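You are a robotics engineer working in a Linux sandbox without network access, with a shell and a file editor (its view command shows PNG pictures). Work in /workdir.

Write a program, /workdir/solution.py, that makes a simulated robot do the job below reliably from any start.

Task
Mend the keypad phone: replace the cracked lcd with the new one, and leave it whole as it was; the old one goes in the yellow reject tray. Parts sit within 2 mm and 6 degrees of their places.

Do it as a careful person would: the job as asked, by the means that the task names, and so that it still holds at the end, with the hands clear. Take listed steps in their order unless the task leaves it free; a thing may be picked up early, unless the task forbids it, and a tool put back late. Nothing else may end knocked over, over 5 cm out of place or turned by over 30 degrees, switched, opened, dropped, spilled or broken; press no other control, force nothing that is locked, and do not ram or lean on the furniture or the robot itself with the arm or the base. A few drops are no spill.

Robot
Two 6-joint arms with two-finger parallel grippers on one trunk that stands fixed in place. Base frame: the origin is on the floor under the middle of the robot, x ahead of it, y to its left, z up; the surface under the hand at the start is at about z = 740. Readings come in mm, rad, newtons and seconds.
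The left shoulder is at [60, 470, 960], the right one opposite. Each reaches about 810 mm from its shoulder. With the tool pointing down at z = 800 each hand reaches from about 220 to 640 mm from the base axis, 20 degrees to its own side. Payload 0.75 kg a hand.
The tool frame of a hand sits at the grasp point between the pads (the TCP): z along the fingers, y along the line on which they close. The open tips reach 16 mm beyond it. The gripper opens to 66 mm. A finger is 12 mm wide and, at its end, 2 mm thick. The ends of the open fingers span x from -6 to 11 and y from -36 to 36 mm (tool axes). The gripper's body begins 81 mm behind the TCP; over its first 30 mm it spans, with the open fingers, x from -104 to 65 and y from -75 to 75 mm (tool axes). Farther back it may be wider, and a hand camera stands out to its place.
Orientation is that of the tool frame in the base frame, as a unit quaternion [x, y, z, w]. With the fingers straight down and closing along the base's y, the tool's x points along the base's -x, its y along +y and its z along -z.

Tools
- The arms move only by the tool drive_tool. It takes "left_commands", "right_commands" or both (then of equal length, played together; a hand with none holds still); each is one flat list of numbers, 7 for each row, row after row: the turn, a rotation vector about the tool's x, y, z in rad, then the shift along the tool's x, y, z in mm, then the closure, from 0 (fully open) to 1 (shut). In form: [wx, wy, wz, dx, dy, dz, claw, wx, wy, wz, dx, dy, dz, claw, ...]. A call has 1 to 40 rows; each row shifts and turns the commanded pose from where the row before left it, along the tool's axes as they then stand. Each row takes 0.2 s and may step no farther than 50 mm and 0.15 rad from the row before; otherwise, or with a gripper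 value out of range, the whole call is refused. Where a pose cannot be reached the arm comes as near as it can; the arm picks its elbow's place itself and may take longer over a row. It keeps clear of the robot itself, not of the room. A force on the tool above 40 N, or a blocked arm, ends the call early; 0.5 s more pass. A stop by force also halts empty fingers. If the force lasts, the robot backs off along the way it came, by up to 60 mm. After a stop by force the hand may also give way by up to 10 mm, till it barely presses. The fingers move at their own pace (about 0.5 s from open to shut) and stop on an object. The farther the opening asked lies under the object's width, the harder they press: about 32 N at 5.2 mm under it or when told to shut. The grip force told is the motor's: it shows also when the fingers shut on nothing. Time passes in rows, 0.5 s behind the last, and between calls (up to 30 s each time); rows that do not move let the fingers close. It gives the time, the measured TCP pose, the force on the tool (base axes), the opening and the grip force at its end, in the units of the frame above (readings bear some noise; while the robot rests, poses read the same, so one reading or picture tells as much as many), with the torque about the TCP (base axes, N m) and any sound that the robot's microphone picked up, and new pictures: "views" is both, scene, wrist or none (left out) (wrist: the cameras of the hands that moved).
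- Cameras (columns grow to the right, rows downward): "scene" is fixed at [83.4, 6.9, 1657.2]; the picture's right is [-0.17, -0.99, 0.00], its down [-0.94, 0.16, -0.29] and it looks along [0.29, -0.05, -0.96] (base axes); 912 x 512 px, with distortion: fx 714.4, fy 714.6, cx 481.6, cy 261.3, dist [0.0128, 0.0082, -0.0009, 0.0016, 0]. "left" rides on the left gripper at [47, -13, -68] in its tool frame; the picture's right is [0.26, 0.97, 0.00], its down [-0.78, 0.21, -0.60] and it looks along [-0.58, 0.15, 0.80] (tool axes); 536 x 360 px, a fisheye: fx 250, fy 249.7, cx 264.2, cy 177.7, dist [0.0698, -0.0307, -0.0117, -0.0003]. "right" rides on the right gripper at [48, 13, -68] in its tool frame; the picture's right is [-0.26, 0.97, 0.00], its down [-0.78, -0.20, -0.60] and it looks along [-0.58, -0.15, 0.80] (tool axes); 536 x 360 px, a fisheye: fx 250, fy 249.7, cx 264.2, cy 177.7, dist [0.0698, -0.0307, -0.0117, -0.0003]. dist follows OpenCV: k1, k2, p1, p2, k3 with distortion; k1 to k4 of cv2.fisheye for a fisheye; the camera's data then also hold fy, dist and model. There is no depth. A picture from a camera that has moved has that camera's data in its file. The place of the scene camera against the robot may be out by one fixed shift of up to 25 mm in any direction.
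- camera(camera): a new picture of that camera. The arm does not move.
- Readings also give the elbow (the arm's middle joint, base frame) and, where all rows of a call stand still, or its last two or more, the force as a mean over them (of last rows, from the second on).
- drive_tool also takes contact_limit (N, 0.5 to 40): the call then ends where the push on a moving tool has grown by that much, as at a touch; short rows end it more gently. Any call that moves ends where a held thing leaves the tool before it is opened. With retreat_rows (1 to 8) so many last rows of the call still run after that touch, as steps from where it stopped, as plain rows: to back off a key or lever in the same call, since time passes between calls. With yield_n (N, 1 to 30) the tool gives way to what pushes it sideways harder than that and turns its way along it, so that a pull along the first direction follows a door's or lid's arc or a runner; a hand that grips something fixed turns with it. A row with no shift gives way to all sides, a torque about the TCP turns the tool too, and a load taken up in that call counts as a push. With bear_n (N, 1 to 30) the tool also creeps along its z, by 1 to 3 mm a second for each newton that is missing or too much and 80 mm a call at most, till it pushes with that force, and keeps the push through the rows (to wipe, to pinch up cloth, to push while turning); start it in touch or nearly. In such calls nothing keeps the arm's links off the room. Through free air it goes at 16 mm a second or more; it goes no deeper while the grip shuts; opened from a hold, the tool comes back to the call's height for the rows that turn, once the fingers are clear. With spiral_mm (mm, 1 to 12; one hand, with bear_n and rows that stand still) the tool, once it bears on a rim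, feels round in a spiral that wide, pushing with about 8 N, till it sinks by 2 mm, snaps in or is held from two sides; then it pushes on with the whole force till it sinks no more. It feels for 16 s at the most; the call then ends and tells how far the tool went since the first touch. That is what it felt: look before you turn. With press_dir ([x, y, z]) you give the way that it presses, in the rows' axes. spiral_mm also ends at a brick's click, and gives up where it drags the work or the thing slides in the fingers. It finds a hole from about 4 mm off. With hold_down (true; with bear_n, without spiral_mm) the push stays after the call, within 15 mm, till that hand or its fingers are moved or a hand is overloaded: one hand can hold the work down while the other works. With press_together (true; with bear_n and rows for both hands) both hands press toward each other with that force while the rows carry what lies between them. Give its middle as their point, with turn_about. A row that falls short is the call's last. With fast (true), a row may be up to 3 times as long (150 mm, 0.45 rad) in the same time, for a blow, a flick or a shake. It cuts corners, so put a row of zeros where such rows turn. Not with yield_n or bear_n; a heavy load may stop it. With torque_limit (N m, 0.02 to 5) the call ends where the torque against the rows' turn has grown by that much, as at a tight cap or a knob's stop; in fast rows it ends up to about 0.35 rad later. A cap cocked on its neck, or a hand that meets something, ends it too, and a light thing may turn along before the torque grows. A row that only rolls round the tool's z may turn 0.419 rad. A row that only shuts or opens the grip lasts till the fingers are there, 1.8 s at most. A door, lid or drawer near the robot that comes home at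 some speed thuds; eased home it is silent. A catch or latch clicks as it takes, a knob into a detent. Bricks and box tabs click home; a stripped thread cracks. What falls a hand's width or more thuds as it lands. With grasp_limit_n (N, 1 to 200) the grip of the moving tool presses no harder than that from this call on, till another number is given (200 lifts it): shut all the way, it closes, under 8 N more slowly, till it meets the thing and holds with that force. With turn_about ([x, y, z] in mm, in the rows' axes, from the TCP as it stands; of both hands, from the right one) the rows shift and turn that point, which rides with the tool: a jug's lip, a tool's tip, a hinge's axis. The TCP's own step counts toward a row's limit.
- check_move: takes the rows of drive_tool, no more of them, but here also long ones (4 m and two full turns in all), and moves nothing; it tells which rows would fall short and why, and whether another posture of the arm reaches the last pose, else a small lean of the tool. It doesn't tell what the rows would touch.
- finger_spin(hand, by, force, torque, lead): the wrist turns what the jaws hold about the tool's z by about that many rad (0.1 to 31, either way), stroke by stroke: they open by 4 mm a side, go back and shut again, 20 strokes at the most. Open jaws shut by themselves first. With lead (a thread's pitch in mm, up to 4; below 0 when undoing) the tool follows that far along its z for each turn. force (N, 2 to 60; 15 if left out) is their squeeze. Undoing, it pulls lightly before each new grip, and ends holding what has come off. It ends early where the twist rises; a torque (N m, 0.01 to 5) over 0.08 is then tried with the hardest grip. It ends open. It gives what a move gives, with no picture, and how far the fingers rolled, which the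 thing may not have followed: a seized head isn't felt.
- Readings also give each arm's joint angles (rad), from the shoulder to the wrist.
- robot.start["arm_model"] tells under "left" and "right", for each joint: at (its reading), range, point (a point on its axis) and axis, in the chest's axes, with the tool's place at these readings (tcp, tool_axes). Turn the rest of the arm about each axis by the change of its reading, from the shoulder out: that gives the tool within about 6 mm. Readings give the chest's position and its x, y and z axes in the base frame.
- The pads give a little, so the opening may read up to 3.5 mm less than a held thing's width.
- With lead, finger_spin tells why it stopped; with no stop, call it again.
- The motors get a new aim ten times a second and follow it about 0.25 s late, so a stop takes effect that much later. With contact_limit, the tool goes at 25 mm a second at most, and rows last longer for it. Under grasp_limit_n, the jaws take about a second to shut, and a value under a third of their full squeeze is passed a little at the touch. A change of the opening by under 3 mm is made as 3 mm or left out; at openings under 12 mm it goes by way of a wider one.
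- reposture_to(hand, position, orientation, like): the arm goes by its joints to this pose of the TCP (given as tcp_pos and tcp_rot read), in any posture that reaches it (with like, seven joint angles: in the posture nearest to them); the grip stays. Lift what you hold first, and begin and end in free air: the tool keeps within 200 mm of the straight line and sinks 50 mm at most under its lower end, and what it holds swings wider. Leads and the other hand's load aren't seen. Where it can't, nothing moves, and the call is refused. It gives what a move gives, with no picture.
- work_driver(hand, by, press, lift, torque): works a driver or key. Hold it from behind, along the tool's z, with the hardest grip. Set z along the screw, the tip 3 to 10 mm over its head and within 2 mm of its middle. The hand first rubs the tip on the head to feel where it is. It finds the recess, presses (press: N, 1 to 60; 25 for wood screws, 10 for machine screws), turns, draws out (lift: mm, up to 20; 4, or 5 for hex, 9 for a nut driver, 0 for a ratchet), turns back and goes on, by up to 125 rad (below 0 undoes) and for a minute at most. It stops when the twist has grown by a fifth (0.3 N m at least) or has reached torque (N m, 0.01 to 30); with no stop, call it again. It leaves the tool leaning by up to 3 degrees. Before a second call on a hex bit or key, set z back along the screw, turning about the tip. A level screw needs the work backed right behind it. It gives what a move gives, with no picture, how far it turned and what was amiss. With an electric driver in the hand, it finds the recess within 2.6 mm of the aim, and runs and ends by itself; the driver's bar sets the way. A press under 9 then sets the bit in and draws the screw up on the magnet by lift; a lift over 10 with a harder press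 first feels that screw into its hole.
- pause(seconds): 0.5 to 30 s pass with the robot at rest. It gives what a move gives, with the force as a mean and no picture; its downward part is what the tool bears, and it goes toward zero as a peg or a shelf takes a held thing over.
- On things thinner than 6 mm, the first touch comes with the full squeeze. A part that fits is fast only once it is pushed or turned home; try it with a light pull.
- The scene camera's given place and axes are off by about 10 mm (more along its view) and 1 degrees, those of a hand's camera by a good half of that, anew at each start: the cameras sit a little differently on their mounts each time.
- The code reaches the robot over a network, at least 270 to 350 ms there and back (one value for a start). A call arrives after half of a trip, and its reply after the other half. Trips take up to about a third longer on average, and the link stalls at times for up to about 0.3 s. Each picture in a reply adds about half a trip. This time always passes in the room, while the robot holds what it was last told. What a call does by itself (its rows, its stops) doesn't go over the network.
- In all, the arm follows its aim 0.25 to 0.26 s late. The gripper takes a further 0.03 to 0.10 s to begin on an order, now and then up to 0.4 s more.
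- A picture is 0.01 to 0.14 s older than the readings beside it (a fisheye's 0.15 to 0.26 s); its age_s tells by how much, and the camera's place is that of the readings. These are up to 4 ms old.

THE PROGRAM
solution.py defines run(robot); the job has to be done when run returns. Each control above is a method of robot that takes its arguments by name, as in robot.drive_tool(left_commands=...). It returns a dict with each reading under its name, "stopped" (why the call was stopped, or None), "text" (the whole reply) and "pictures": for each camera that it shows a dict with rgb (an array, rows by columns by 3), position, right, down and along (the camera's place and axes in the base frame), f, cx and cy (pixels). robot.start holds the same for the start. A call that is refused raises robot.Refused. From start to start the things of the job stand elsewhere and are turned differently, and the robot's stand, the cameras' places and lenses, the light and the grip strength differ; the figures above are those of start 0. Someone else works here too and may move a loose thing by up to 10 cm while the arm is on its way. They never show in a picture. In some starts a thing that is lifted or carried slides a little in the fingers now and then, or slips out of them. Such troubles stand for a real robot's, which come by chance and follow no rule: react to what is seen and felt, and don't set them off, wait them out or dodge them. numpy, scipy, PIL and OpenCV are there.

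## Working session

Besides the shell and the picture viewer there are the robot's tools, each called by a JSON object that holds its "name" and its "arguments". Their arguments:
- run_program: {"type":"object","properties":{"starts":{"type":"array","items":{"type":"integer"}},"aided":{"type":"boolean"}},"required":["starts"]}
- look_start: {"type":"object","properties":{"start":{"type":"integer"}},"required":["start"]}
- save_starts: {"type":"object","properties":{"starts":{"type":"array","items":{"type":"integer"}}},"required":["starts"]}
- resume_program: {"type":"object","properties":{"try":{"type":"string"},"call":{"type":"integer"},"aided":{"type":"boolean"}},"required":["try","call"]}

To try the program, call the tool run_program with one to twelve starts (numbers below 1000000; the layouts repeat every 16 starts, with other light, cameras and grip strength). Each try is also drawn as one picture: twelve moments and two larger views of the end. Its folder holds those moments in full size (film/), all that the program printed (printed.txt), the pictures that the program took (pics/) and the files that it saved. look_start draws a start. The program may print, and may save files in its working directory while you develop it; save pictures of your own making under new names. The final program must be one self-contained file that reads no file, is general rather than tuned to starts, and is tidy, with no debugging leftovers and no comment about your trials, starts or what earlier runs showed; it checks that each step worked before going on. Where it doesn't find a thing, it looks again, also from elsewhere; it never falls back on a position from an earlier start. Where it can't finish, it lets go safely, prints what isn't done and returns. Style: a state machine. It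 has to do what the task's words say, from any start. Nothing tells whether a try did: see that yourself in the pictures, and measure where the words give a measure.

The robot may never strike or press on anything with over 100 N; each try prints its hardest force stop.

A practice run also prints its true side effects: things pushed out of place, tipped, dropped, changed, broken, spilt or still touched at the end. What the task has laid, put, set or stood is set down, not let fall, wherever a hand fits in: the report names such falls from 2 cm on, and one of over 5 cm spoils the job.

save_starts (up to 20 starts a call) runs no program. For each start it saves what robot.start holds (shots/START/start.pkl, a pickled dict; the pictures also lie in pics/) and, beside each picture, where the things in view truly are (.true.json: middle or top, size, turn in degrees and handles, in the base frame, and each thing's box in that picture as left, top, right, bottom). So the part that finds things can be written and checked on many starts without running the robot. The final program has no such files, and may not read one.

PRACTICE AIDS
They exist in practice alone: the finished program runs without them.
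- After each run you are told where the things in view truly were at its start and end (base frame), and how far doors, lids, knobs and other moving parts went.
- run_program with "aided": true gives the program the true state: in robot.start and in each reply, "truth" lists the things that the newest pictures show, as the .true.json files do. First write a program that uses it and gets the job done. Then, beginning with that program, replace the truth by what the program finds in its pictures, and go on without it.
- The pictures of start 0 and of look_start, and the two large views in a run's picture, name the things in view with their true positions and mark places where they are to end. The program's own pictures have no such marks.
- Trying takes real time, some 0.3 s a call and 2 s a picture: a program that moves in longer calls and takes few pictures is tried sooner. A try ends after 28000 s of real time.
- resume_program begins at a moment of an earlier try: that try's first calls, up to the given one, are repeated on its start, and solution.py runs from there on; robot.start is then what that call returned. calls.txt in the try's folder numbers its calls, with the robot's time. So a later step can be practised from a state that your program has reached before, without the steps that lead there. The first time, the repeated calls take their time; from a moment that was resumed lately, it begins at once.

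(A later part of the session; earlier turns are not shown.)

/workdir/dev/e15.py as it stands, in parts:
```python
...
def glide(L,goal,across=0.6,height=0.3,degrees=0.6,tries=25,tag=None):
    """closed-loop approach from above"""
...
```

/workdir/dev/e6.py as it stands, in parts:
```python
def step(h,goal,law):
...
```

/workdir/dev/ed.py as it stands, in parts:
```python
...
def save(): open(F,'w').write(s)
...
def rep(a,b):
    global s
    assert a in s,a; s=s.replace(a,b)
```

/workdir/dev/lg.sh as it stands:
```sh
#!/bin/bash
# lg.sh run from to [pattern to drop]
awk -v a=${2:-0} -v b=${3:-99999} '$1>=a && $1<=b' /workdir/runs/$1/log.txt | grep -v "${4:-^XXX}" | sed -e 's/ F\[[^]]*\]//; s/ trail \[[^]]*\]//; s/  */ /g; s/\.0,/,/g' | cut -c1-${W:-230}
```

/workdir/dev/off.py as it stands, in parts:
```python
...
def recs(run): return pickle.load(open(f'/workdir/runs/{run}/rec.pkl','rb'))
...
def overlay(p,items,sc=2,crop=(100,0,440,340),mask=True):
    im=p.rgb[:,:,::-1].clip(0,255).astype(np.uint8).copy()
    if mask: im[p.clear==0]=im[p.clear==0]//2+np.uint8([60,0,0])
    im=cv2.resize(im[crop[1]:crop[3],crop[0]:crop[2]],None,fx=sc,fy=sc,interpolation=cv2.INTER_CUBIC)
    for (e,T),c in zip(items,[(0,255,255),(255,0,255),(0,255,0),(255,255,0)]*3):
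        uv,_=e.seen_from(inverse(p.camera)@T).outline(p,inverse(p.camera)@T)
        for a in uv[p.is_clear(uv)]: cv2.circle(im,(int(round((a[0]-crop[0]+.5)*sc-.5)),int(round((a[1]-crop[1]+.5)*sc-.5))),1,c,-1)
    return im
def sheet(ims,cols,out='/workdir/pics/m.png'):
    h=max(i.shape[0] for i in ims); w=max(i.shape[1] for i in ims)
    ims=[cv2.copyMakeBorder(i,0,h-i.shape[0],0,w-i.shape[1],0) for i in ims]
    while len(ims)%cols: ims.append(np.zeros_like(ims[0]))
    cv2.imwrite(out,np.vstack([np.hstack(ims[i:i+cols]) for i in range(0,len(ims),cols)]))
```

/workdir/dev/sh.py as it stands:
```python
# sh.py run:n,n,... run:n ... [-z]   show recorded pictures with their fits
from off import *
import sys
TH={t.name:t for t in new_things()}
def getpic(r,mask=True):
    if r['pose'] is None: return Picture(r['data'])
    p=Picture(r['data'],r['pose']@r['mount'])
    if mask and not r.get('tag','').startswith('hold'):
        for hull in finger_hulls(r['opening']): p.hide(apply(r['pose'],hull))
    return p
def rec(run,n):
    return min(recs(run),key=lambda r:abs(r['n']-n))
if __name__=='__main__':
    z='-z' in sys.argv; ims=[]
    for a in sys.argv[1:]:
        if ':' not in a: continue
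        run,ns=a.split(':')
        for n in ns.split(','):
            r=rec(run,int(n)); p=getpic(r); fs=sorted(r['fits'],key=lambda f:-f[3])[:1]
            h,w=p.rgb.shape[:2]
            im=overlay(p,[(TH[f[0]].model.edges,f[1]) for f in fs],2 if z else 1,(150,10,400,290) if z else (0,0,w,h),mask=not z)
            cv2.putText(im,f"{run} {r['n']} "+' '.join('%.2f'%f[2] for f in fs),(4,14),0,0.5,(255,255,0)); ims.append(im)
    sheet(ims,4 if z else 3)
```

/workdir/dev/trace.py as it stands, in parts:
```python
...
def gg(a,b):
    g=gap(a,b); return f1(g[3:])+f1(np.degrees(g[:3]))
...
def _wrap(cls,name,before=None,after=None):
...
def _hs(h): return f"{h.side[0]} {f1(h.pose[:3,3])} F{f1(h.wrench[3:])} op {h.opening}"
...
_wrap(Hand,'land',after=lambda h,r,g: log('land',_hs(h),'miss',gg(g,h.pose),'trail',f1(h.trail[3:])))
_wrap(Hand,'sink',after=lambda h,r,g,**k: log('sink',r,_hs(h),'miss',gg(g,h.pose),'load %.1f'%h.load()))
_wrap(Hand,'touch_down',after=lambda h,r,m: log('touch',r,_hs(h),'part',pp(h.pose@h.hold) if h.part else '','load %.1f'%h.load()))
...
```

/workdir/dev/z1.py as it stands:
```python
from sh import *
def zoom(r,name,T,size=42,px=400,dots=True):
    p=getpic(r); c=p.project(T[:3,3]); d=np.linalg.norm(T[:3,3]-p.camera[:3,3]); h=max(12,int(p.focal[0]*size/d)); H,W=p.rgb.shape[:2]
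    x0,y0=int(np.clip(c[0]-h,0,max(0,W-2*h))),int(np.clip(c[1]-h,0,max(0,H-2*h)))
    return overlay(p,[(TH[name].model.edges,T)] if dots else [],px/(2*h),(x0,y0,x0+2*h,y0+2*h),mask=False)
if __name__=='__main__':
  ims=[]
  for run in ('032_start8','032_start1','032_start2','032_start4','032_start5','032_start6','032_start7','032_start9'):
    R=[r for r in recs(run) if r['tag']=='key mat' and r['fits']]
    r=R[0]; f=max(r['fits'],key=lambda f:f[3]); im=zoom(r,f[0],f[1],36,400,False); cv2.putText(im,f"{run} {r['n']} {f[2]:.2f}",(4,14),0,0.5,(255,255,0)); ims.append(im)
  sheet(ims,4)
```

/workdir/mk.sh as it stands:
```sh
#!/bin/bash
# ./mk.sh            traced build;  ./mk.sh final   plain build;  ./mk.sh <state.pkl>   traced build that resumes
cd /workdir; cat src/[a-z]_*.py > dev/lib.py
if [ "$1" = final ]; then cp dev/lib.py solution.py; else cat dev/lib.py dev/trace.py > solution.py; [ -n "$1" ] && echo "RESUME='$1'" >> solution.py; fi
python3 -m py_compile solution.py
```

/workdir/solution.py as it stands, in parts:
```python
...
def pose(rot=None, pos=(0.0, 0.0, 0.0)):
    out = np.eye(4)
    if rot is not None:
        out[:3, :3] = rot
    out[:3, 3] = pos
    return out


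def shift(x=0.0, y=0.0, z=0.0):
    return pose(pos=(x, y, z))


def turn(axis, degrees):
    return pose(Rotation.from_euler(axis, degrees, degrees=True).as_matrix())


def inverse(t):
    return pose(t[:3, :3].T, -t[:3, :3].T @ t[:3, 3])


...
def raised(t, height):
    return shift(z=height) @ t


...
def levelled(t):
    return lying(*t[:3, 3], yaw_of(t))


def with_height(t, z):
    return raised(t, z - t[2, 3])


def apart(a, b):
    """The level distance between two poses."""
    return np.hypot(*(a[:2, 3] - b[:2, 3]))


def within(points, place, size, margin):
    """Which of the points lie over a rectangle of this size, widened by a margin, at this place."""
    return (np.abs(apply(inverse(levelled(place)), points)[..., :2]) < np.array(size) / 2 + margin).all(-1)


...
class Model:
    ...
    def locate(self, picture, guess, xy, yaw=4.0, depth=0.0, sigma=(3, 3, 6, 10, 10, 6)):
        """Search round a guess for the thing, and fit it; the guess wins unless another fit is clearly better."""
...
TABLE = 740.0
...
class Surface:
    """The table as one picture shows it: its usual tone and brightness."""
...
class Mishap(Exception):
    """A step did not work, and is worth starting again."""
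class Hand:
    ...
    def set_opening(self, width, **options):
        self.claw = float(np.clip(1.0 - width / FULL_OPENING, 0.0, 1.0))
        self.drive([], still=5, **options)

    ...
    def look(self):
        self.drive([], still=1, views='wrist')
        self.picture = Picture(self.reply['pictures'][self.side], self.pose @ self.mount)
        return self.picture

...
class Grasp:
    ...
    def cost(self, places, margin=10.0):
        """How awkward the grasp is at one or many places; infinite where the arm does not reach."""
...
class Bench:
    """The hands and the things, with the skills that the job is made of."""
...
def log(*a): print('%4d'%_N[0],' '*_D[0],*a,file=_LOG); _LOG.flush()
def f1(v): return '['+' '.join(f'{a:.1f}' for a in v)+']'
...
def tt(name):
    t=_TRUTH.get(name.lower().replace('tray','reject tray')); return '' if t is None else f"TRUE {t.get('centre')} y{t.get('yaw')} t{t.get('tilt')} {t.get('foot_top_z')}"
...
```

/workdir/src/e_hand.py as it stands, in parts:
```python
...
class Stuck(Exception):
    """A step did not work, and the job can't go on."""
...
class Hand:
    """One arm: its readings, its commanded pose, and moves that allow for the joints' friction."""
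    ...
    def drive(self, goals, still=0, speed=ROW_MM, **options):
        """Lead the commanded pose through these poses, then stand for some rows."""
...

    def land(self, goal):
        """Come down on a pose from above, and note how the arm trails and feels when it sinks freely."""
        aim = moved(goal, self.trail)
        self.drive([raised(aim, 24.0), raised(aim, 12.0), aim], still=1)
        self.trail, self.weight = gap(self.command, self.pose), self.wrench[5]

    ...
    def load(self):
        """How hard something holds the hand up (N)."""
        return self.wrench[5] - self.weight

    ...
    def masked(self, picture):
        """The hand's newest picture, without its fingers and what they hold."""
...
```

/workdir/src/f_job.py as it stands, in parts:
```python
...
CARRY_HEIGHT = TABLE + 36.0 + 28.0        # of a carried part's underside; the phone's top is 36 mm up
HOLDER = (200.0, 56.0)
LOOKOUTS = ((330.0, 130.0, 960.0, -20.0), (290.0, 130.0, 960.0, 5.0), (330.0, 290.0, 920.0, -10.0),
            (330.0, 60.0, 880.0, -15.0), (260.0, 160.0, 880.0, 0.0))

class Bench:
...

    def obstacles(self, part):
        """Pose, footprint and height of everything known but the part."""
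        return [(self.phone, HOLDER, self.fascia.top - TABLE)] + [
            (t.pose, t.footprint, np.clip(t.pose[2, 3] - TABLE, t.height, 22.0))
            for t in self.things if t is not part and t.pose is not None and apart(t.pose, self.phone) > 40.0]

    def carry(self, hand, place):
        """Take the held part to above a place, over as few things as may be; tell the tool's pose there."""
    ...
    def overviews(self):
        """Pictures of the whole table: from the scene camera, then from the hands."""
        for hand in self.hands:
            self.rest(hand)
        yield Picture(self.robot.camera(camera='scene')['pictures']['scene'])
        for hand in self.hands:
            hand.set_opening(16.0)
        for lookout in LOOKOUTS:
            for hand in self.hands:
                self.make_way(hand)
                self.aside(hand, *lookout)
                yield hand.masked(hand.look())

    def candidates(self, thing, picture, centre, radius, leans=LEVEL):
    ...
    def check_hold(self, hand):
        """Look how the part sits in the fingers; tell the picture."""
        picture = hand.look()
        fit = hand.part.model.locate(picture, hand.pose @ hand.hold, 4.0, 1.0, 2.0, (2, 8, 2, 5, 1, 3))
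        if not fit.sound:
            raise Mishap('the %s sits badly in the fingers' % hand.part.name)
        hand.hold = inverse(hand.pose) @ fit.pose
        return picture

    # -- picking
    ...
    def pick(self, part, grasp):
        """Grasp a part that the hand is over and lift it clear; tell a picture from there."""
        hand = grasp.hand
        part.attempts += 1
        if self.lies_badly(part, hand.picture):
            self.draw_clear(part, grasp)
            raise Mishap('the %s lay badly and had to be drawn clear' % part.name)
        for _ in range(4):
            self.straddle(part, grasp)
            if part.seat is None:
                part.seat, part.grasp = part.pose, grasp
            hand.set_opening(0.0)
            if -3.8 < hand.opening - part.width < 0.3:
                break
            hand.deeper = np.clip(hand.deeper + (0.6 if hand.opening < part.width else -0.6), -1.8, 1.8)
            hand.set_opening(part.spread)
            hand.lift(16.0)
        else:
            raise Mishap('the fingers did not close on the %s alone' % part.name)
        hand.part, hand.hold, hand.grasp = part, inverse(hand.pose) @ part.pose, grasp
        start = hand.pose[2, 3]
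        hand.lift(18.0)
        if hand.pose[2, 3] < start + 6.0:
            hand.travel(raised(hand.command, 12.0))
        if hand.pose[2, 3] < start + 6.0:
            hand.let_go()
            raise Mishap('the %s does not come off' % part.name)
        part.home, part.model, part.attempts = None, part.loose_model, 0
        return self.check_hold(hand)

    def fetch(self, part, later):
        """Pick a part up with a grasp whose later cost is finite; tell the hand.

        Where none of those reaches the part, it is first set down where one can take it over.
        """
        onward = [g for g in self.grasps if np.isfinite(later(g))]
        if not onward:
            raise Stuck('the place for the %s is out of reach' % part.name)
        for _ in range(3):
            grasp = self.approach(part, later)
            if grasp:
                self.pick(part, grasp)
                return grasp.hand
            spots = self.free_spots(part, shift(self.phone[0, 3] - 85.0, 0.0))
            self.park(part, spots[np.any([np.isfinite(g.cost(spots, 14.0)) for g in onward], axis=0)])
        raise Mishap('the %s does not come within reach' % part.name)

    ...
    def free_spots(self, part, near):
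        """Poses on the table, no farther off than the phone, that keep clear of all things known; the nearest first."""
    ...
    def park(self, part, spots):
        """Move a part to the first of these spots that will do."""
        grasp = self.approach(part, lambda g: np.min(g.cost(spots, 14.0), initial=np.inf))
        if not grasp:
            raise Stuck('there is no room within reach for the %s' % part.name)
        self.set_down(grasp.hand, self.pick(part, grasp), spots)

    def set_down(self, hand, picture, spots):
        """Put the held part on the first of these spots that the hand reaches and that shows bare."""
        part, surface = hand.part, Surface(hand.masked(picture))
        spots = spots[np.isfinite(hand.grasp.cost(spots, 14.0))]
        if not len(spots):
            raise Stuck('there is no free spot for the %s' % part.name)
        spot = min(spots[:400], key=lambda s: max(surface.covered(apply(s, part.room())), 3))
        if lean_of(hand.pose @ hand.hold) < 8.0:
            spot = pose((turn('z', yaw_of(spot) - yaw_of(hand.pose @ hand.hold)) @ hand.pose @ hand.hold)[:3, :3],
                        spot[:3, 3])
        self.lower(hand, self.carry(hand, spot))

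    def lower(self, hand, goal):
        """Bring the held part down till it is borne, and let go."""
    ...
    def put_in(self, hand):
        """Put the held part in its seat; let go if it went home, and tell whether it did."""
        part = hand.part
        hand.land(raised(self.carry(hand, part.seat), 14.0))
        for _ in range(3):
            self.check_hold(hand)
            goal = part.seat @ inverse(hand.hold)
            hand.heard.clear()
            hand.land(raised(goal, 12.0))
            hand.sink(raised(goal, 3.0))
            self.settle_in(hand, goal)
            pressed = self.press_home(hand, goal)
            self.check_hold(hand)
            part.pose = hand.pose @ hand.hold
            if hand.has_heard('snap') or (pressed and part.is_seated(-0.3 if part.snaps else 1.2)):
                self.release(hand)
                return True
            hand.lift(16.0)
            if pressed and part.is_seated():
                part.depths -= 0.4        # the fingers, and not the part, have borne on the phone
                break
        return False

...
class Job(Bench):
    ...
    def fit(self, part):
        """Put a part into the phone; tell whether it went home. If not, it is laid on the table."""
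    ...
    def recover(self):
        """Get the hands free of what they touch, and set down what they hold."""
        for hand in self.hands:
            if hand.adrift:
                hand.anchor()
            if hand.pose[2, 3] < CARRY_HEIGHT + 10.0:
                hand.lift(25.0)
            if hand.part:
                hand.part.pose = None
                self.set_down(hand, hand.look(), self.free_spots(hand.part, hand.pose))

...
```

```bash
cd /workdir && cat > dev/drops.py <<'EOF'

# ===== development only: let go of each carried part once, beside the holder, to exercise the recovery
_carry=Bench.carry; _dropped=set(); _rng=None
def _dcarry(b,h,place):
    global _rng
    if _rng is None: _rng=np.random.default_rng(int(abs(b.phone[1,3])*1000))
    key=(h.part.name,apart(place,b.phone)<40)
    if key not in _dropped:
        _dropped.add(key)
        at=shift(b.phone[0,3]-_rng.uniform(12,50),b.phone[1,3]+_rng.uniform(-70,70),750)@pose((turn('z',_rng.uniform(-15,15))@h.pose@h.hold)[:3,:3])
        if np.isfinite(h.grasp.cost(at,-10)):
            _carry(b,h,at); part,h.part=h.part,None; part.pose=with_height(h.pose@h.hold,TABLE+part.height)
            h.set_opening(66.0); h.look(); log('DROPPED',part.name,f1(at[:2,3]-b.phone[:2,3]),tt(part.name))
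            raise Mishap('test drop')
    return _carry(b,h,place)
Bench.carry=_dcarry
EOF
./mk.sh && cat dev/drops.py >> solution.py && python3 -m py_compile solution.py
```

```text
(no output)
```

{"name": "run_program", "arguments": {"starts": [16,21,26,28], "aided": true}}

```text
start 16: the program ran to its end; ended at 1985 s after 729 calls; force stops 0; side effects: none; picture: runs/033_start16/film.png
truly, at the start (base frame, mm): key mat middle [376.0, 3.0, 772.0], turned -90.0 degrees; keypad phone body middle [376.0, 30.0, 764.0], turned -90.0 degrees; new lcd middle [496.0, 260.0, 754.0], turned -78.0 degrees; fascia middle [376.0, 30.0, 770.0], turned -90.0 degrees; cracked lcd middle [376.0, 50.0, 770.0], turned -90.0 degrees; yellow reject tray top [366.0, -208.0, 744.0], turned -65.0 degrees; spares board middle [494.0, 267.0, 746.0], turned -78.0 degrees; reject tray middle [366.0, -208.0, 751.0], turned -65.0 degrees; keypad leaflet middle [577.0, -61.0, 873.0], turned -94.0 degrees; black test plug middle [395.0, -470.0, 745.0], turned -90.0 degrees
truly, at the end (base frame, mm): key mat middle [374.0, 190.0, 744.0], turned -90.0 degrees; keypad phone body middle [376.0, 30.0, 764.0], turned -90.0 degrees; new lcd middle [496.0, 260.0, 754.0], turned -78.0 degrees; fascia middle [294.0, 191.0, 743.0], turned -90.0 degrees; cracked lcd middle [291.0, 36.0, 742.0], turned -54.0 degrees; yellow reject tray top [366.0, -208.0, 744.0], turned -65.0 degrees; black test lead middle [268.0, -520.0, 742.0]; black test plug middle [395.0, -470.0, 745.0], turned -90.0 degrees; black test plug middle [395.0, -570.0, 745.0], turned -90.0 degrees; reject tray middle [366.0, -208.0, 751.0], turned -65.0 degrees; supply switch middle [536.0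, -553.0, 817.0], slid to 0.0 (shut 0.0, open 14.0); spares board middle [494.0, 267.0, 746.0], turned -78.0 degrees
truly, parts that move: supply switch slides from 0 (shut) to 14 (open) mm: 0 at the start, 0 to 0 on the way, 0 at the end
While trying to take the fascia off: test drop.
While trying to take the fascia off: the fascia lay badly and had to be drawn clear.
While trying to take the key mat off: test drop.
While trying to take the key mat off: the key mat lay badly and had to be drawn clear.
While trying to put the cracked LCD in the tray: test drop.
While trying to put the cracked LCD in the tray: the cracked LCD is not where it was.
While trying to put the cracked LCD in the tray: the cracked LCD is not where it was.
While trying to put the cracked LCD in the tray: the cracked LCD is not where it was.
While trying to put the cracked LCD in the tray: the cracked LCD is not where it was.
While trying to put the cracked LCD in the tray: the cracked LCD is not where it was.
While trying to put the cracked LCD in the tray: the cracked LCD is not where it was.
While trying to put the cracked LCD in the tray: the cracked LCD is not where it was.
While trying to put the cracked LCD in the tray: the cracked LCD is not where it was.
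While trying to put the cracked LCD in the tray: the cracked LCD is not where it was.
While trying to put the cracked LCD in the tray: the cracked LCD is not where it was.
While trying to put the cracked LCD in the tray: the cracked LCD is not where it was.
Not done: put the cracked LCD in the tray; fit the new LCD; fit the key mat; fit the fascia.

start 21: the program ran to its end; ended at 1758 s after 510 calls; force stops 0; side effects: none; picture: runs/033_start21/film.png
truly, at the start (base frame, mm): key mat middle [426.0, 53.0, 772.0], turned -90.0 degrees; keypad phone body middle [426.0, 80.0, 764.0], turned -90.0 degrees; new lcd middle [359.0, 332.0, 754.0], turned -56.0 degrees; fascia middle [426.0, 80.0, 770.0], turned -90.0 degrees; cracked lcd middle [426.0, 100.0, 770.0], turned -90.0 degrees; yellow reject tray top [543.0, -161.0, 744.0], turned -100.0 degrees; spares board middle [356.0, 338.0, 746.0], turned -56.0 degrees; reject tray middle [543.0, -161.0, 751.0], turned -100.0 degrees; keypad leaflet middle [746.0, 24.0, 873.0], turned -96.0 degrees
truly, at the end (base frame, mm): key mat middle [376.0, 46.0, 744.0], turned -92.0 degrees; keypad phone body middle [426.0, 80.0, 764.0], turned -90.0 degrees; new lcd middle [359.0, 332.0, 754.0], turned -56.0 degrees; fascia middle [295.0, 180.0, 743.0], turned -91.0 degrees; cracked lcd middle [426.0, 100.0, 770.0], turned -90.0 degrees; yellow reject tray top [543.0, -161.0, 744.0], turned -100.0 degrees; black test lead middle [318.0, -470.0, 742.0]; spares board middle [356.0, 338.0, 746.0], turned -56.0 degrees; black test plug middle [445.0, -420.0, 745.0], turned -90.0 degrees; black test plug middle [445.0, -520.0, 745.0], turned -90.0 degrees; supply switch middle [586.0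, -503.0, 817.0], slid to 0.0 (shut 0.0, open 14.0)
truly, parts that move: supply switch slides from 0 (shut) to 14 (open) mm: 0 at the start, 0 to 0 on the way, 0 at the end
While trying to take the fascia off: test drop.
While trying to take the fascia off: the fascia lay badly and had to be drawn clear.
While trying to take the key mat off: test drop.
While trying to take the key mat off: the key mat is not where it was.
While trying to take the key mat off: the key mat was not found.
While trying to take the key mat off: the key mat was not found.
While trying to take the key mat off: the key mat was not found.
While trying to take the key mat off: the key mat was not found.
While trying to take the key mat off: the key mat was not found.
While trying to take the key mat off: the key mat was not found.
While trying to take the key mat off: the key mat was not found.
While trying to take the key mat off: the key mat was not found.
While trying to take the key mat off: the key mat was not found.
While trying to take the key mat off: the key mat was not found.
Not done: take the key mat off; see where the LCD sits; put the cracked LCD in the tray; fit the new LCD; fit the key mat; fit the fascia.

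start 26: the program ran to its end; ended at 1593 s after 496 calls; force stops 0; side effects: none; picture: runs/033_start26/film.png
truly, at the start (base frame, mm): key mat middle [476.0, 54.0, 772.0], turned -90.0 degrees; keypad phone body middle [476.0, 80.0, 764.0], turned -90.0 degrees; new lcd middle [566.0, 301.0, 754.0], turned -102.0 degrees; fascia middle [476.0, 80.0, 770.0], turned -90.0 degrees; cracked lcd middle [476.0, 100.0, 770.0], turned -90.0 degrees; yellow reject tray top [424.0, -85.0, 744.0], turned -58.0 degrees; spares board middle [568.0, 308.0, 746.0], turned -102.0 degrees; reject tray middle [424.0, -85.0, 751.0], turned -58.0 degrees; keypad leaflet middle [769.0, 161.0, 873.0], turned -78.0 degrees
truly, at the end (base frame, mm): key mat middle [420.0, 109.0, 744.0], turned -81.0 degrees; keypad phone body middle [476.0, 80.0, 764.0], turned -90.0 degrees; new lcd middle [566.0, 301.0, 754.0], turned -102.0 degrees; fascia middle [405.0, 208.0, 743.0], turned -90.0 degrees; cracked lcd middle [476.0, 100.0, 770.0], turned -90.0 degrees; yellow reject tray top [424.0, -85.0, 744.0], turned -58.0 degrees; black test lead middle [368.0, -470.0, 742.0]; black test plug middle [495.0, -420.0, 745.0], turned -90.0 degrees; black test plug middle [495.0, -520.0, 745.0], turned -90.0 degrees
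truly, parts that move: supply switch slides from 0 (shut) to 14 (open) mm: 0 at the start, 0 to 0 on the way, 0 at the end
While trying to take the fascia off: test drop.
While trying to take the key mat off: test drop.
While trying to take the key mat off: the key mat is not where it was.
While trying to take the key mat off: the key mat was not found.
While trying to take the key mat off: the key mat was not found.
While trying to take the key mat off: the key mat is not where it was.
While trying to take the key mat off: the key mat was not found.
While trying to take the key mat off: the key mat is not where it was.
While trying to take the key mat off: the key mat is not where it was.
While trying to take the key mat off: the key mat is not where it was.
While trying to take the key mat off: the key mat was not found.
While trying to take the key mat off: the key mat was not found.
While trying to take the key mat off: the key mat was not found.
Not done: take the key mat off; see where the LCD sits; put the cracked LCD in the tray; fit the new LCD; fit the key mat; fit the fascia.

start 28: the program ran to its end; ended at 666 s after 245 calls; force stops 0; side effects: none; picture: runs/033_start28/film.png
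truly, at the start (base frame, mm): key mat middle [426.0, -97.0, 772.0], turned -90.0 degrees; keypad phone body middle [426.0, -70.0, 764.0], turned -90.0 degrees; new lcd middle [500.0, 164.0, 754.0], turned -95.0 degrees; fascia middle [426.0, -70.0, 770.0], turned -90.0 degrees; cracked lcd middle [426.0, -50.0, 770.0], turned -90.0 degrees; yellow reject tray top [521.0, 7.0, 744.0], turned 101.0 degrees; spares board middle [501.0, 171.0, 746.0], turned -95.0 degrees; reject tray middle [521.0, 7.0, 751.0], turned 101.0 degrees
truly, at the end (base frame, mm): key mat middle [426.0, -97.0, 772.0], turned -90.0 degrees; keypad phone body middle [426.0, -70.0, 764.0], turned -90.0 degrees; new lcd middle [500.0, 164.0, 754.0], turned -95.0 degrees; fascia middle [286.0, -18.0, 743.0], turned -96.0 degrees; cracked lcd middle [426.0, -50.0, 770.0], turned -90.0 degrees; yellow reject tray top [521.0, 7.0, 744.0], turned 101.0 degrees; black test lead middle [318.0, -620.0, 742.0]; black test plug middle [445.0, -570.0, 745.0], turned -90.0 degrees; black test plug middle [445.0, -670.0, 745.0], turned -90.0 degrees
While trying to take the fascia off: test drop.
While trying to take the fascia off: the fascia has moved.
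While trying to take the fascia off: the fascia has moved.
While trying to take the fascia off: the fascia lay badly and had to be drawn clear.
While trying to take the fascia off: the fascia lay badly and had to be drawn clear.
While trying to take the fascia off: the fascia has moved.
While trying to take the fascia off: the fascia has moved.
While trying to take the fascia off: the fascia has moved.
While trying to take the fascia off: the fascia has moved.
While trying to take the fascia off: the fascia has moved.
While trying to take the fascia off: the fascia has moved.
While trying to take the fascia off: the fascia has moved.
Not done: take the fascia off; take the key mat off; see where the LCD sits; put the cracked LCD in the tray; fit the new LCD; fit the key mat; fit the fascia.
```

```bash
cd /workdir && grep -h "DROPPED\|DRAG" runs/033*/log.txt | cut -c1-170; cd dev; python3 - <<'EOF'
from z1 import *
import re
ims=[]
for run in ('033_start16','033_start21','033_start26','033_start28'):
    R=recs(run)
    for l in open(f'/workdir/runs/{run}/log.txt'):
        if 'DROPPED' in l:
            n=int(l.split()[0]); r=[x for x in R if x['n']>n and x['pose'] is not None][0]
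            p=getpic(r); im=overlay(p,[],1.3,(110,0,420,300),mask=False); cv2.putText(im,f"{run} {r['n']}",(4,14),0,0.5,(255,255,0)); ims.append(im)
sheet(ims,4)
EOF
```

```text
  62   DROPPED fascia [-43.5 -19.2] TRUE [324.0, 15.0, 743.0] y-88.0 t0 [740.0, 747.0]
  66    DRAG fascia [321.5 10.7 748.5] yaw -86.4 rp [-0.5 -0.5]
 148   DROPPED key mat [-45.9 3.1] TRUE [328.0, 38.0, 744.0] y-82.0 t0 [740.0, 747.0]
 152    DRAG key mat [325.5 33.6 745.9] yaw -80.0 rp [-2.1 -1.3]
 242   DROPPED cracked LCD [-34.5 41.0] TRUE [291.0, 36.0, 742.0] y-54.0 t180 [740.0, 745.0]
  60   DROPPED fascia [-42.4 2.8] TRUE [374.0, 88.0, 743.0] y-90.0 t0 [740.0, 747.0]
  64    DRAG fascia [373.5 96.0 746.9] yaw -95.5 rp [-3.9 1.3]
 163   DROPPED key mat [-15.3 -39.1] TRUE [376.0, 46.0, 744.0] y-92.0 t180 [740.0, 747.0]
  65   DROPPED fascia [-31.5 -54.3] TRUE [446.0, 29.0, 772.0] y-99.0 t18 [761.0, 783.0]
 146   DROPPED key mat [-18.6 40.2] TRUE [420.0, 109.0, 744.0] y-81.0 t180 [740.0, 747.0]
  55   DROPPED fascia [-19.4 18.7] TRUE [358.0, -51.0, 743.0] y-95.0 t180 [740.0, 747.0]
  95    DRAG fascia [307.8 -19.2 743.1] yaw -92.6 rp [2.4 -3.6]
 128    DRAG fascia [297.9 3.4 744.8] yaw -92.0 rp [0.5 2.0]
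```

View /workdir/pics/m.png

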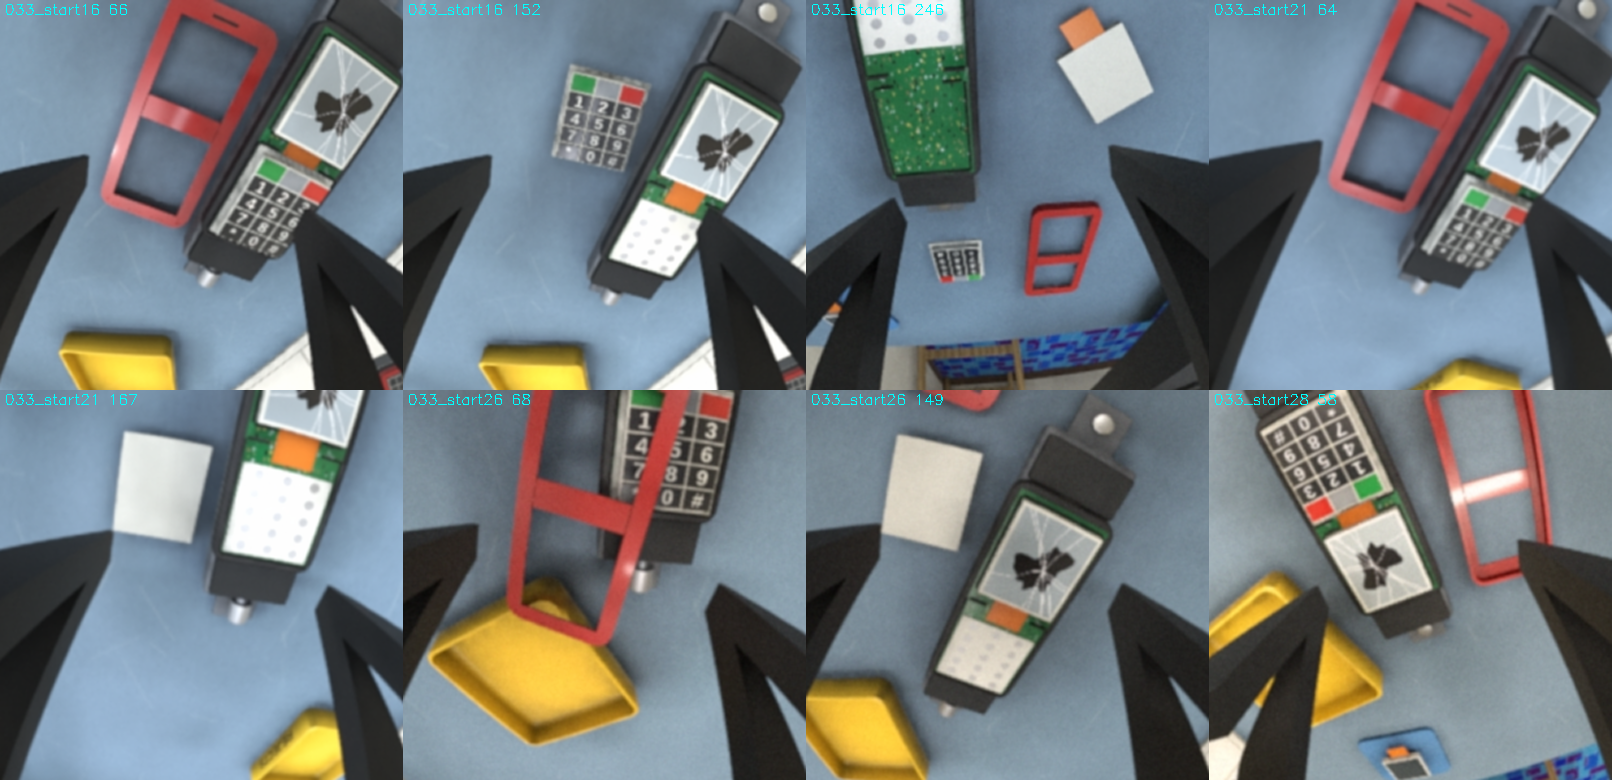

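```bash
cd /workdir && W=170 dev/lg.sh 033_start16 62 112 | grep -v "  , " | head -24;  W=170 dev/lg.sh 033_start16 66 100 | grep " , " | awk 'NR%2==0' | cut -c1-70; grep -h "stopped in row" -A1 runs/0{27,28,29,30,31,32}*/log.txt | grep -v "^--" | cut -c1-80 | paste - - | cut -c1-150
```

```text
 62 DROPPED fascia [-43.5 -19.2] TRUE [324, 15, 743.0] y-88.0 t0 [740, 747.0]
 62 MISHAP test drop 
 62 ===== recover t 129.5 wall 73 cpu 10
 63 lift l [328.5 12.6 825.1] op 65.8 by [-1.0 1.7 19.4][0.4 0.4 -0.0]
 63 ===== fascia_off t 131.7 wall 74 cpu 10
 64 fly l [330.7 12.4 833.8] op 65.8 goal [329.7 8.4 853.0] floor 834 lane inf strain [543.8 -18.1]
 65 land l [331.9 9.5 830.8] op 65.8 miss [-2.2 -1.1 2.2][-0.4 -0.3 -0.3]
 66 SIGHT fascia 1.00/276 off 16.5 [321.5 10.7 748.5] yaw -86.4 rp [-0.5 -0.5] tips [-1.3 9.0 66.2] TRUE [324, 15, 743.0] y-88.0 t0 [740, 747.0]
 66 PICK fascia left tilt 0 strain [530.8 -26.1]
 66 DRAG fascia [321.5 10.7 748.5] yaw -86.4 rp [-0.5 -0.5]
 67 , l [331.8 9.5 829.2] op 0.0 load -0.4
 67 open 0.0 l [331.8 9.5 829.2] op 0.0 22.3
 68 , l [321.1 7.4 788.0] op 0.0 load 0.0
 68 land l [321.1 7.4 788.0] op 0.0 miss [0.6 -0.2 -1.5][0.3 0.2 -0.3]
 69 , l [321.0 7.3 783.4] op 0.0 load 0.8
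 70 , l [320.8 7.4 777.5] op 0.0 load 0.0
 71 , l [320.8 8.1 773.1] op 0.0 load 1.1
 72 , l [320.5 8.4 771.4] op 0.0 load 1.3
 73 , l [320.3 8.9 769.0] op 0.0 load -0.1
 73 sink True l [320.3 8.9 769.0] op 0.0 miss [1.4 -1.7 -0.5][-0.2 -0.1 -0.2] load -0.1
 74 , l [319.9 9.5 766.6] op 0.0 load -0.2
 75 , l [320.4 8.6 766.6] op 0.0 load 0.0
 76 , l [320.5 8.5 765.4] op 0.0 load -0.1
 77 , l [320.6 8.1 764.5] op 0.0 load 0.6
 68 , l [321.1 7.4 788.0] op 0.0 load 0.0
 70 , l [320.8 7.4 777.5] op 0.0 load 0.0
 72 , l [320.5 8.4 771.4] op 0.0 load 1.3
 74 , l [319.9 9.5 766.6] op 0.0 load -0.2
 76 , l [320.5 8.5 765.4] op 0.0 load -0.1
 78 , l [320.7 7.9 764.2] op 0.0 load 2.7
 80 , l [320.9 7.6 764.1] op 0.0 load 6.5
 82 , l [318.9 10.5 764.3] op 0.0 load 5.4
 84 , l [314.3 16.5 764.4] op 0.0 load 6.6
 86 , l [310.0 21.9 764.3] op 0.0 load 5.6
 88 , l [305.9 25.4 764.5] op 0.0 load 7.6
  73     !! stopped in row 8 (left hand): the held thing left the tool; the comm	  73     MISHAP the key mat slipped out of the fingers 
  41     !! stopped in row 7 (left hand): the held thing left the tool; the comm	  41     MISHAP the fascia slipped out of the fingers 
  50     !! stopped in row 9 (right hand): the held thing left the tool; the com	  50     MISHAP the fascia slipped out of the fingers 
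 164     !! stopped in row 7 (right hand): the held thing left the tool; the com	 164     MISHAP the cracked LCD slipped out of the fingers 
 208      !! stopped in row 4 (right hand): the force on the tool passed its lim	 208      MISHAP the right arm was stopped on its way 
 221      !! stopped in row 4 (right hand): the force on the tool passed its lim	 221      MISHAP the right arm was stopped on its way 
 234      !! stopped in row 4 (right hand): the force on the tool passed its lim	 234      MISHAP the right arm was stopped on its way 
 247      !! stopped in row 4 (right hand): the force on the tool passed its lim	 247      MISHAP the right arm was stopped on its way 
 260      !! stopped in row 4 (right hand): the force on the tool passed its lim	 260      MISHAP the right arm was stopped on its way 
 213     !! stopped in row 5 (right hand): the held thing left the tool; the com	 213     MISHAP the cracked LCD slipped out of the fingers 
 280     !! stopped in row 10 (right hand): the held thing left the tool; the co	 280     MISHAP the cracked LCD slipped out of the fingers 
 518     !! stopped in row 14 (left hand): the held thing left the tool; the com	 518     MISHAP the fascia slipped out of the fingers 
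```

```bash
cd /workdir && python3 - <<'EOF'
exec(open('/workdir/dev/ed.py').read())
load('e_hand.py')
rep('''    def land(self, goal):''','''    def glide(self, step, height):
        """A short level move, at a height."""
        start = raised(self.command, height - self.pose[2, 3])
        self.drive([start, shift(*step) @ start], still=1, speed=15.0)

    def land(self, goal):''')
save()
load('f_job.py')
rep('''HOLDER = (200.0, 56.0)
''','''HOLDER = (200.0, 56.0)
LOW = 14.0                                # parts cross the holder's edge no higher than this over their seats
''')
rep('''    def obstacles(self, part):''','''    def off_phone(self):
        """The step from over the phone to beside its holder, on the robot's side."""
        across = levelled(self.phone)[:3, 1]
        return -60.0 * np.sign(across[0]) * across

    def obstacles(self, part):''')
rep('''        part.home, part.model, part.attempts = None, part.loose_model, 0
        return self.check_hold(hand)
''','''        part.home, part.model, part.attempts = None, part.loose_model, 0
        if within(part.pose[:3, 3], self.phone, HOLDER, 0.0):
            hand.glide(self.off_phone(), max(hand.pose[2, 3], start + LOW))
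        self.check_hold(hand)
''')
rep('"""Grasp a part that the hand is over and lift it clear; tell a picture from there."""','"""Grasp a part that the hand is over, and lift it clear."""')
rep('"""Look how the part sits in the fingers; tell the picture."""\n        picture = hand.look()\n        fit = hand.part.model.locate(picture, ','"""Look how the part sits in the fingers."""\n        fit = hand.part.model.locate(hand.look(), ')
rep('''        hand.hold = inverse(hand.pose) @ fit.pose
        return picture
''','''        hand.hold = inverse(hand.pose) @ fit.pose
''')
rep("        self.set_down(grasp.hand, self.pick(part, grasp), spots)\n","        self.pick(part, grasp)\n        self.set_down(grasp.hand, spots)\n")
rep("def set_down(self, hand, picture, spots):","def set_down(self, hand, spots):")
rep("Surface(hand.masked(picture))","Surface(hand.masked(hand.picture))")
rep("                self.set_down(hand, hand.look(), self.free_spots(hand.part, hand.pose))","                hand.look()\n                self.set_down(hand, self.free_spots(hand.part, hand.pose))")
rep('''        hand.land(raised(self.carry(hand, part.seat), 14.0))
''','''        beside = raised(self.carry(hand, shift(*self.off_phone()) @ part.seat), LOW)
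        hand.land(beside)
        hand.glide(-self.off_phone(), beside[2, 3])
''')
save()
s=open('/workdir/dev/trace.py').read()
s=s.replace("_wrap(Hand,'sink'","_wrap(Hand,'glide',before=lambda h,*a:_LAST.update(g=h.pose),after=lambda h,r,st,z: log('glide',_hs(h),'by',gg(h.pose,_LAST['g']),'zerr %.1f'%(h.pose[2,3]-z),tt(h.part.name)))\n_wrap(Hand,'sink'")
open('/workdir/dev/trace.py','w').write(s)
EOF
cat > dev/drops.py <<'EOF'

# ===== development only: let go of each carried part once, at the holder's edge, to exercise the recovery
_glide=Hand.glide; _dropped=set(); _rng=None
def _dglide(h,step,z):
    global _rng
    if _rng is None: _rng=np.random.default_rng(int(abs(h.pose[1,3])*1000))
    key=(h.part.name,step[0]>0)
    if key not in _dropped:
        _dropped.add(key); d=_rng.uniform(16,36)
        _glide(h,step*((1-d/60) if step[0]>0 else d/60),z); part,h.part=h.part,None; part.pose=with_height(h.pose@h.hold,TABLE+part.height)
        h.look(); a=tt(part.name); h.set_opening(66.0); h.look(); log('DROPPED',part.name,a,'->',tt(part.name))
        t=_TRUTH.get(part.name.lower())
        if t and t['tilt']>100: raise Stuck('test drop flipped')
        raise Mishap('test drop')
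    _glide(h,step,z)
Hand.glide=_dglide
EOF
./mk.sh && cat dev/drops.py >> solution.py && python3 -m py_compile solution.py
```

```text
(no output)
```

{"name": "run_program", "arguments": {"starts": [16,21,26,28], "aided": true}}

```text
start 16: the program ran to its end; ended at 570 s after 333 calls; force stops 0; side effects: none; picture: runs/034_start16/film.png
truly, at the start (base frame, mm): key mat middle [376.0, 3.0, 772.0], turned -90.0 degrees; keypad phone body middle [376.0, 30.0, 764.0], turned -90.0 degrees; new lcd middle [496.0, 260.0, 754.0], turned -78.0 degrees; fascia middle [376.0, 30.0, 770.0], turned -90.0 degrees; cracked lcd middle [376.0, 50.0, 770.0], turned -90.0 degrees; yellow reject tray top [366.0, -208.0, 744.0], turned -65.0 degrees; spares board middle [494.0, 267.0, 746.0], turned -78.0 degrees; reject tray middle [366.0, -208.0, 751.0], turned -65.0 degrees; keypad leaflet middle [577.0, -61.0, 873.0], turned -94.0 degrees; black test plug middle [395.0, -470.0, 745.0], turned -90.0 degrees
truly, at the end (base frame, mm): key mat middle [376.0, 3.0, 772.0], turned -90.0 degrees; keypad phone body middle [376.0, 30.0, 764.0], turned -90.0 degrees; new lcd middle [496.0, 260.0, 754.0], turned -78.0 degrees; fascia middle [351.0, 29.0, 764.0], turned -88.0 degrees; cracked lcd middle [376.0, 50.0, 770.0], turned -90.0 degrees; yellow reject tray top [366.0, -208.0, 744.0], turned -65.0 degrees; reject tray middle [366.0, -208.0, 751.0], turned -65.0 degrees; keypad leaflet middle [577.0, -61.0, 873.0], turned -94.0 degrees; black test lead middle [268.0, -520.0, 742.0]; spares board middle [494.0, 267.0, 746.0], turned -78.0 degrees; black test plug middle [395.0, -470.0, 745.0], turned -90.0 degrees; black test plug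 middle [395.0, -570.0, 745.0], turned -90.0 degrees; supply switch middle [536.0, -553.0, 817.0], slid to 0.0 (shut 0.0, open 14.0)
truly, parts that move: supply switch slides from 0 (shut) to 14 (open) mm: 0 at the start, 0 to 0 on the way, 0 at the end
While trying to take the fascia off: test drop.
While trying to take the fascia off: the fascia lay badly and had to be drawn clear.
While trying to take the fascia off: the fascia lay badly and had to be drawn clear.
While trying to take the fascia off: the fascia lay badly and had to be drawn clear.
While trying to take the fascia off: the fascia lay badly and had to be drawn clear.
While trying to take the fascia off: the left arm was stopped on its way.
While trying to take the fascia off: the left arm was stopped on its way.
While trying to take the fascia off: the left arm was stopped on its way.
While trying to take the fascia off: the left arm was stopped on its way.
While trying to take the fascia off: the left arm was stopped on its way.
While trying to take the fascia off: the left arm was stopped on its way.
While trying to take the fascia off: the left arm was stopped on its way.
Not done: take the fascia off; take the key mat off; see where the LCD sits; put the cracked LCD in the tray; fit the new LCD; fit the key mat; fit the fascia.

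start 21: the program ran to its end; ended at 582 s after 318 calls; force stops 0; side effects: none; picture: runs/034_start21/film.png
truly, at the start (base frame, mm): key mat middle [426.0, 53.0, 772.0], turned -90.0 degrees; keypad phone body middle [426.0, 80.0, 764.0], turned -90.0 degrees; new lcd middle [359.0, 332.0, 754.0], turned -56.0 degrees; fascia middle [426.0, 80.0, 770.0], turned -90.0 degrees; cracked lcd middle [426.0, 100.0, 770.0], turned -90.0 degrees; yellow reject tray top [543.0, -161.0, 744.0], turned -100.0 degrees; spares board middle [356.0, 338.0, 746.0], turned -56.0 degrees; reject tray middle [543.0, -161.0, 751.0], turned -100.0 degrees; keypad leaflet middle [746.0, 24.0, 873.0], turned -96.0 degrees
truly, at the end (base frame, mm): key mat middle [426.0, 54.0, 772.0], turned -90.0 degrees; keypad phone body middle [426.0, 80.0, 764.0], turned -90.0 degrees; new lcd middle [359.0, 332.0, 754.0], turned -56.0 degrees; fascia middle [400.0, 69.0, 764.0], turned -87.0 degrees; cracked lcd middle [426.0, 100.0, 770.0], turned -90.0 degrees; yellow reject tray top [543.0, -161.0, 744.0], turned -100.0 degrees; spares board middle [356.0, 338.0, 746.0], turned -56.0 degrees; black test lead middle [318.0, -470.0, 742.0]; reject tray middle [543.0, -161.0, 751.0], turned -100.0 degrees; black test plug middle [445.0, -420.0, 745.0], turned -90.0 degrees; black test plug middle [445.0, -520.0, 745.0], turned -90.0 degrees; supply switch middle [586.0, -503.0, 817.0], slid to 0.0 (shut 0.0, open 14.0); keypad leaflet middle [746.0, 24.0, 873.0], turned -96.0 degrees
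truly, parts that move: supply switch slides from 0 (shut) to 14 (open) mm: 0 at the start, 0 to 0 on the way, 0 at the end
While trying to take the fascia off: test drop.
While trying to take the fascia off: the fascia lay badly and had to be drawn clear.
While trying to take the fascia off: the fascia lay badly and had to be drawn clear.
While trying to take the fascia off: the fascia lay badly and had to be drawn clear.
While trying to take the fascia off: the fascia lay badly and had to be drawn clear.
While trying to take the fascia off: the fascia has moved.
While trying to take the fascia off: the fascia has moved.
While trying to take the fascia off: the fascia has moved.
While trying to take the fascia off: the fascia has moved.
While trying to take the fascia off: the fascia has moved.
While trying to take the fascia off: the fascia has moved.
While trying to take the fascia off: the fascia has moved.
Not done: take the fascia off; take the key mat off; see where the LCD sits; put the cracked LCD in the tray; fit the new LCD; fit the key mat; fit the fascia.

start 26: the program ran to its end; ended at 147 s after 66 calls; force stops 0; side effects: none; picture: runs/034_start26/film.png
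truly, at the start (base frame, mm): key mat middle [476.0, 54.0, 772.0], turned -90.0 degrees; keypad phone body middle [476.0, 80.0, 764.0], turned -90.0 degrees; new lcd middle [566.0, 301.0, 754.0], turned -102.0 degrees; fascia middle [476.0, 80.0, 770.0], turned -90.0 degrees; cracked lcd middle [476.0, 100.0, 770.0], turned -90.0 degrees; yellow reject tray top [424.0, -85.0, 744.0], turned -58.0 degrees; spares board middle [568.0, 308.0, 746.0], turned -102.0 degrees; reject tray middle [424.0, -85.0, 751.0], turned -58.0 degrees; keypad leaflet middle [769.0, 161.0, 873.0], turned -78.0 degrees
truly, at the end (base frame, mm): key mat middle [476.0, 53.0, 772.0], turned -90.0 degrees; keypad phone body middle [476.0, 80.0, 764.0], turned -90.0 degrees; fascia middle [403.0, 79.0, 743.0], turned -93.0 degrees; cracked lcd middle [476.0, 100.0, 770.0], turned -90.0 degrees; yellow reject tray top [424.0, -85.0, 744.0], turned -58.0 degrees; black test lead middle [368.0, -470.0, 742.0]; black test plug middle [495.0, -420.0, 745.0], turned -90.0 degrees; black test plug middle [495.0, -520.0, 745.0], turned -90.0 degrees
truly, parts that move: supply switch slides from 0 (shut) to 14 (open) mm: 0 at the start, 0 to 0 on the way, 0 at the end
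Cannot take the fascia off: test drop flipped.
Not done: take the fascia off; take the key mat off; see where the LCD sits; put the cracked LCD in the tray; fit the new LCD; fit the key mat; fit the fascia.

start 28: the program ran to its end; ended at 533 s after 311 calls; force stops 5, the hardest at 51 N; side effects: none; picture: runs/034_start28/film.png
truly, at the start (base frame, mm): key mat middle [426.0, -97.0, 772.0], turned -90.0 degrees; keypad phone body middle [426.0, -70.0, 764.0], turned -90.0 degrees; new lcd middle [500.0, 164.0, 754.0], turned -95.0 degrees; fascia middle [426.0, -70.0, 770.0], turned -90.0 degrees; cracked lcd middle [426.0, -50.0, 770.0], turned -90.0 degrees; yellow reject tray top [521.0, 7.0, 744.0], turned 101.0 degrees; spares board middle [501.0, 171.0, 746.0], turned -95.0 degrees; reject tray middle [521.0, 7.0, 751.0], turned 101.0 degrees
truly, at the end (base frame, mm): key mat middle [426.0, -96.0, 772.0], turned -90.0 degrees; keypad phone body middle [426.0, -70.0, 764.0], turned -90.0 degrees; new lcd middle [500.0, 164.0, 754.0], turned -95.0 degrees; fascia middle [369.0, -108.0, 743.0], turned -86.0 degrees; cracked lcd middle [426.0, -50.0, 770.0], turned -90.0 degrees; yellow reject tray top [521.0, 7.0, 744.0], turned 101.0 degrees; black test lead middle [318.0, -620.0, 742.0]; black test plug middle [445.0, -570.0, 745.0], turned -90.0 degrees; black test plug middle [445.0, -670.0, 745.0], turned -90.0 degrees
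While trying to take the fascia off: test drop.
While trying to take the fascia off: the fascia lay badly and had to be drawn clear.
While trying to take the fascia off: the fascia lay badly and had to be drawn clear.
While trying to take the fascia off: the fascia lay badly and had to be drawn clear.
While trying to take the fascia off: the fascia lay badly and had to be drawn clear.
While trying to take the fascia off: the fascia has moved.
While trying to take the fascia off: the fascia has moved.
While trying to take the fascia off: the right arm was stopped on its way.
While trying to take the fascia off: the right arm was stopped on its way.
While trying to take the fascia off: the right arm was stopped on its way.
While trying to take the fascia off: the right arm was stopped on its way.
While trying to take the fascia off: the right arm was stopped on its way.
Not done: take the fascia off; take the key mat off; see where the LCD sits; put the cracked LCD in the tray; fit the new LCD; fit the key mat; fit the fascia.
```

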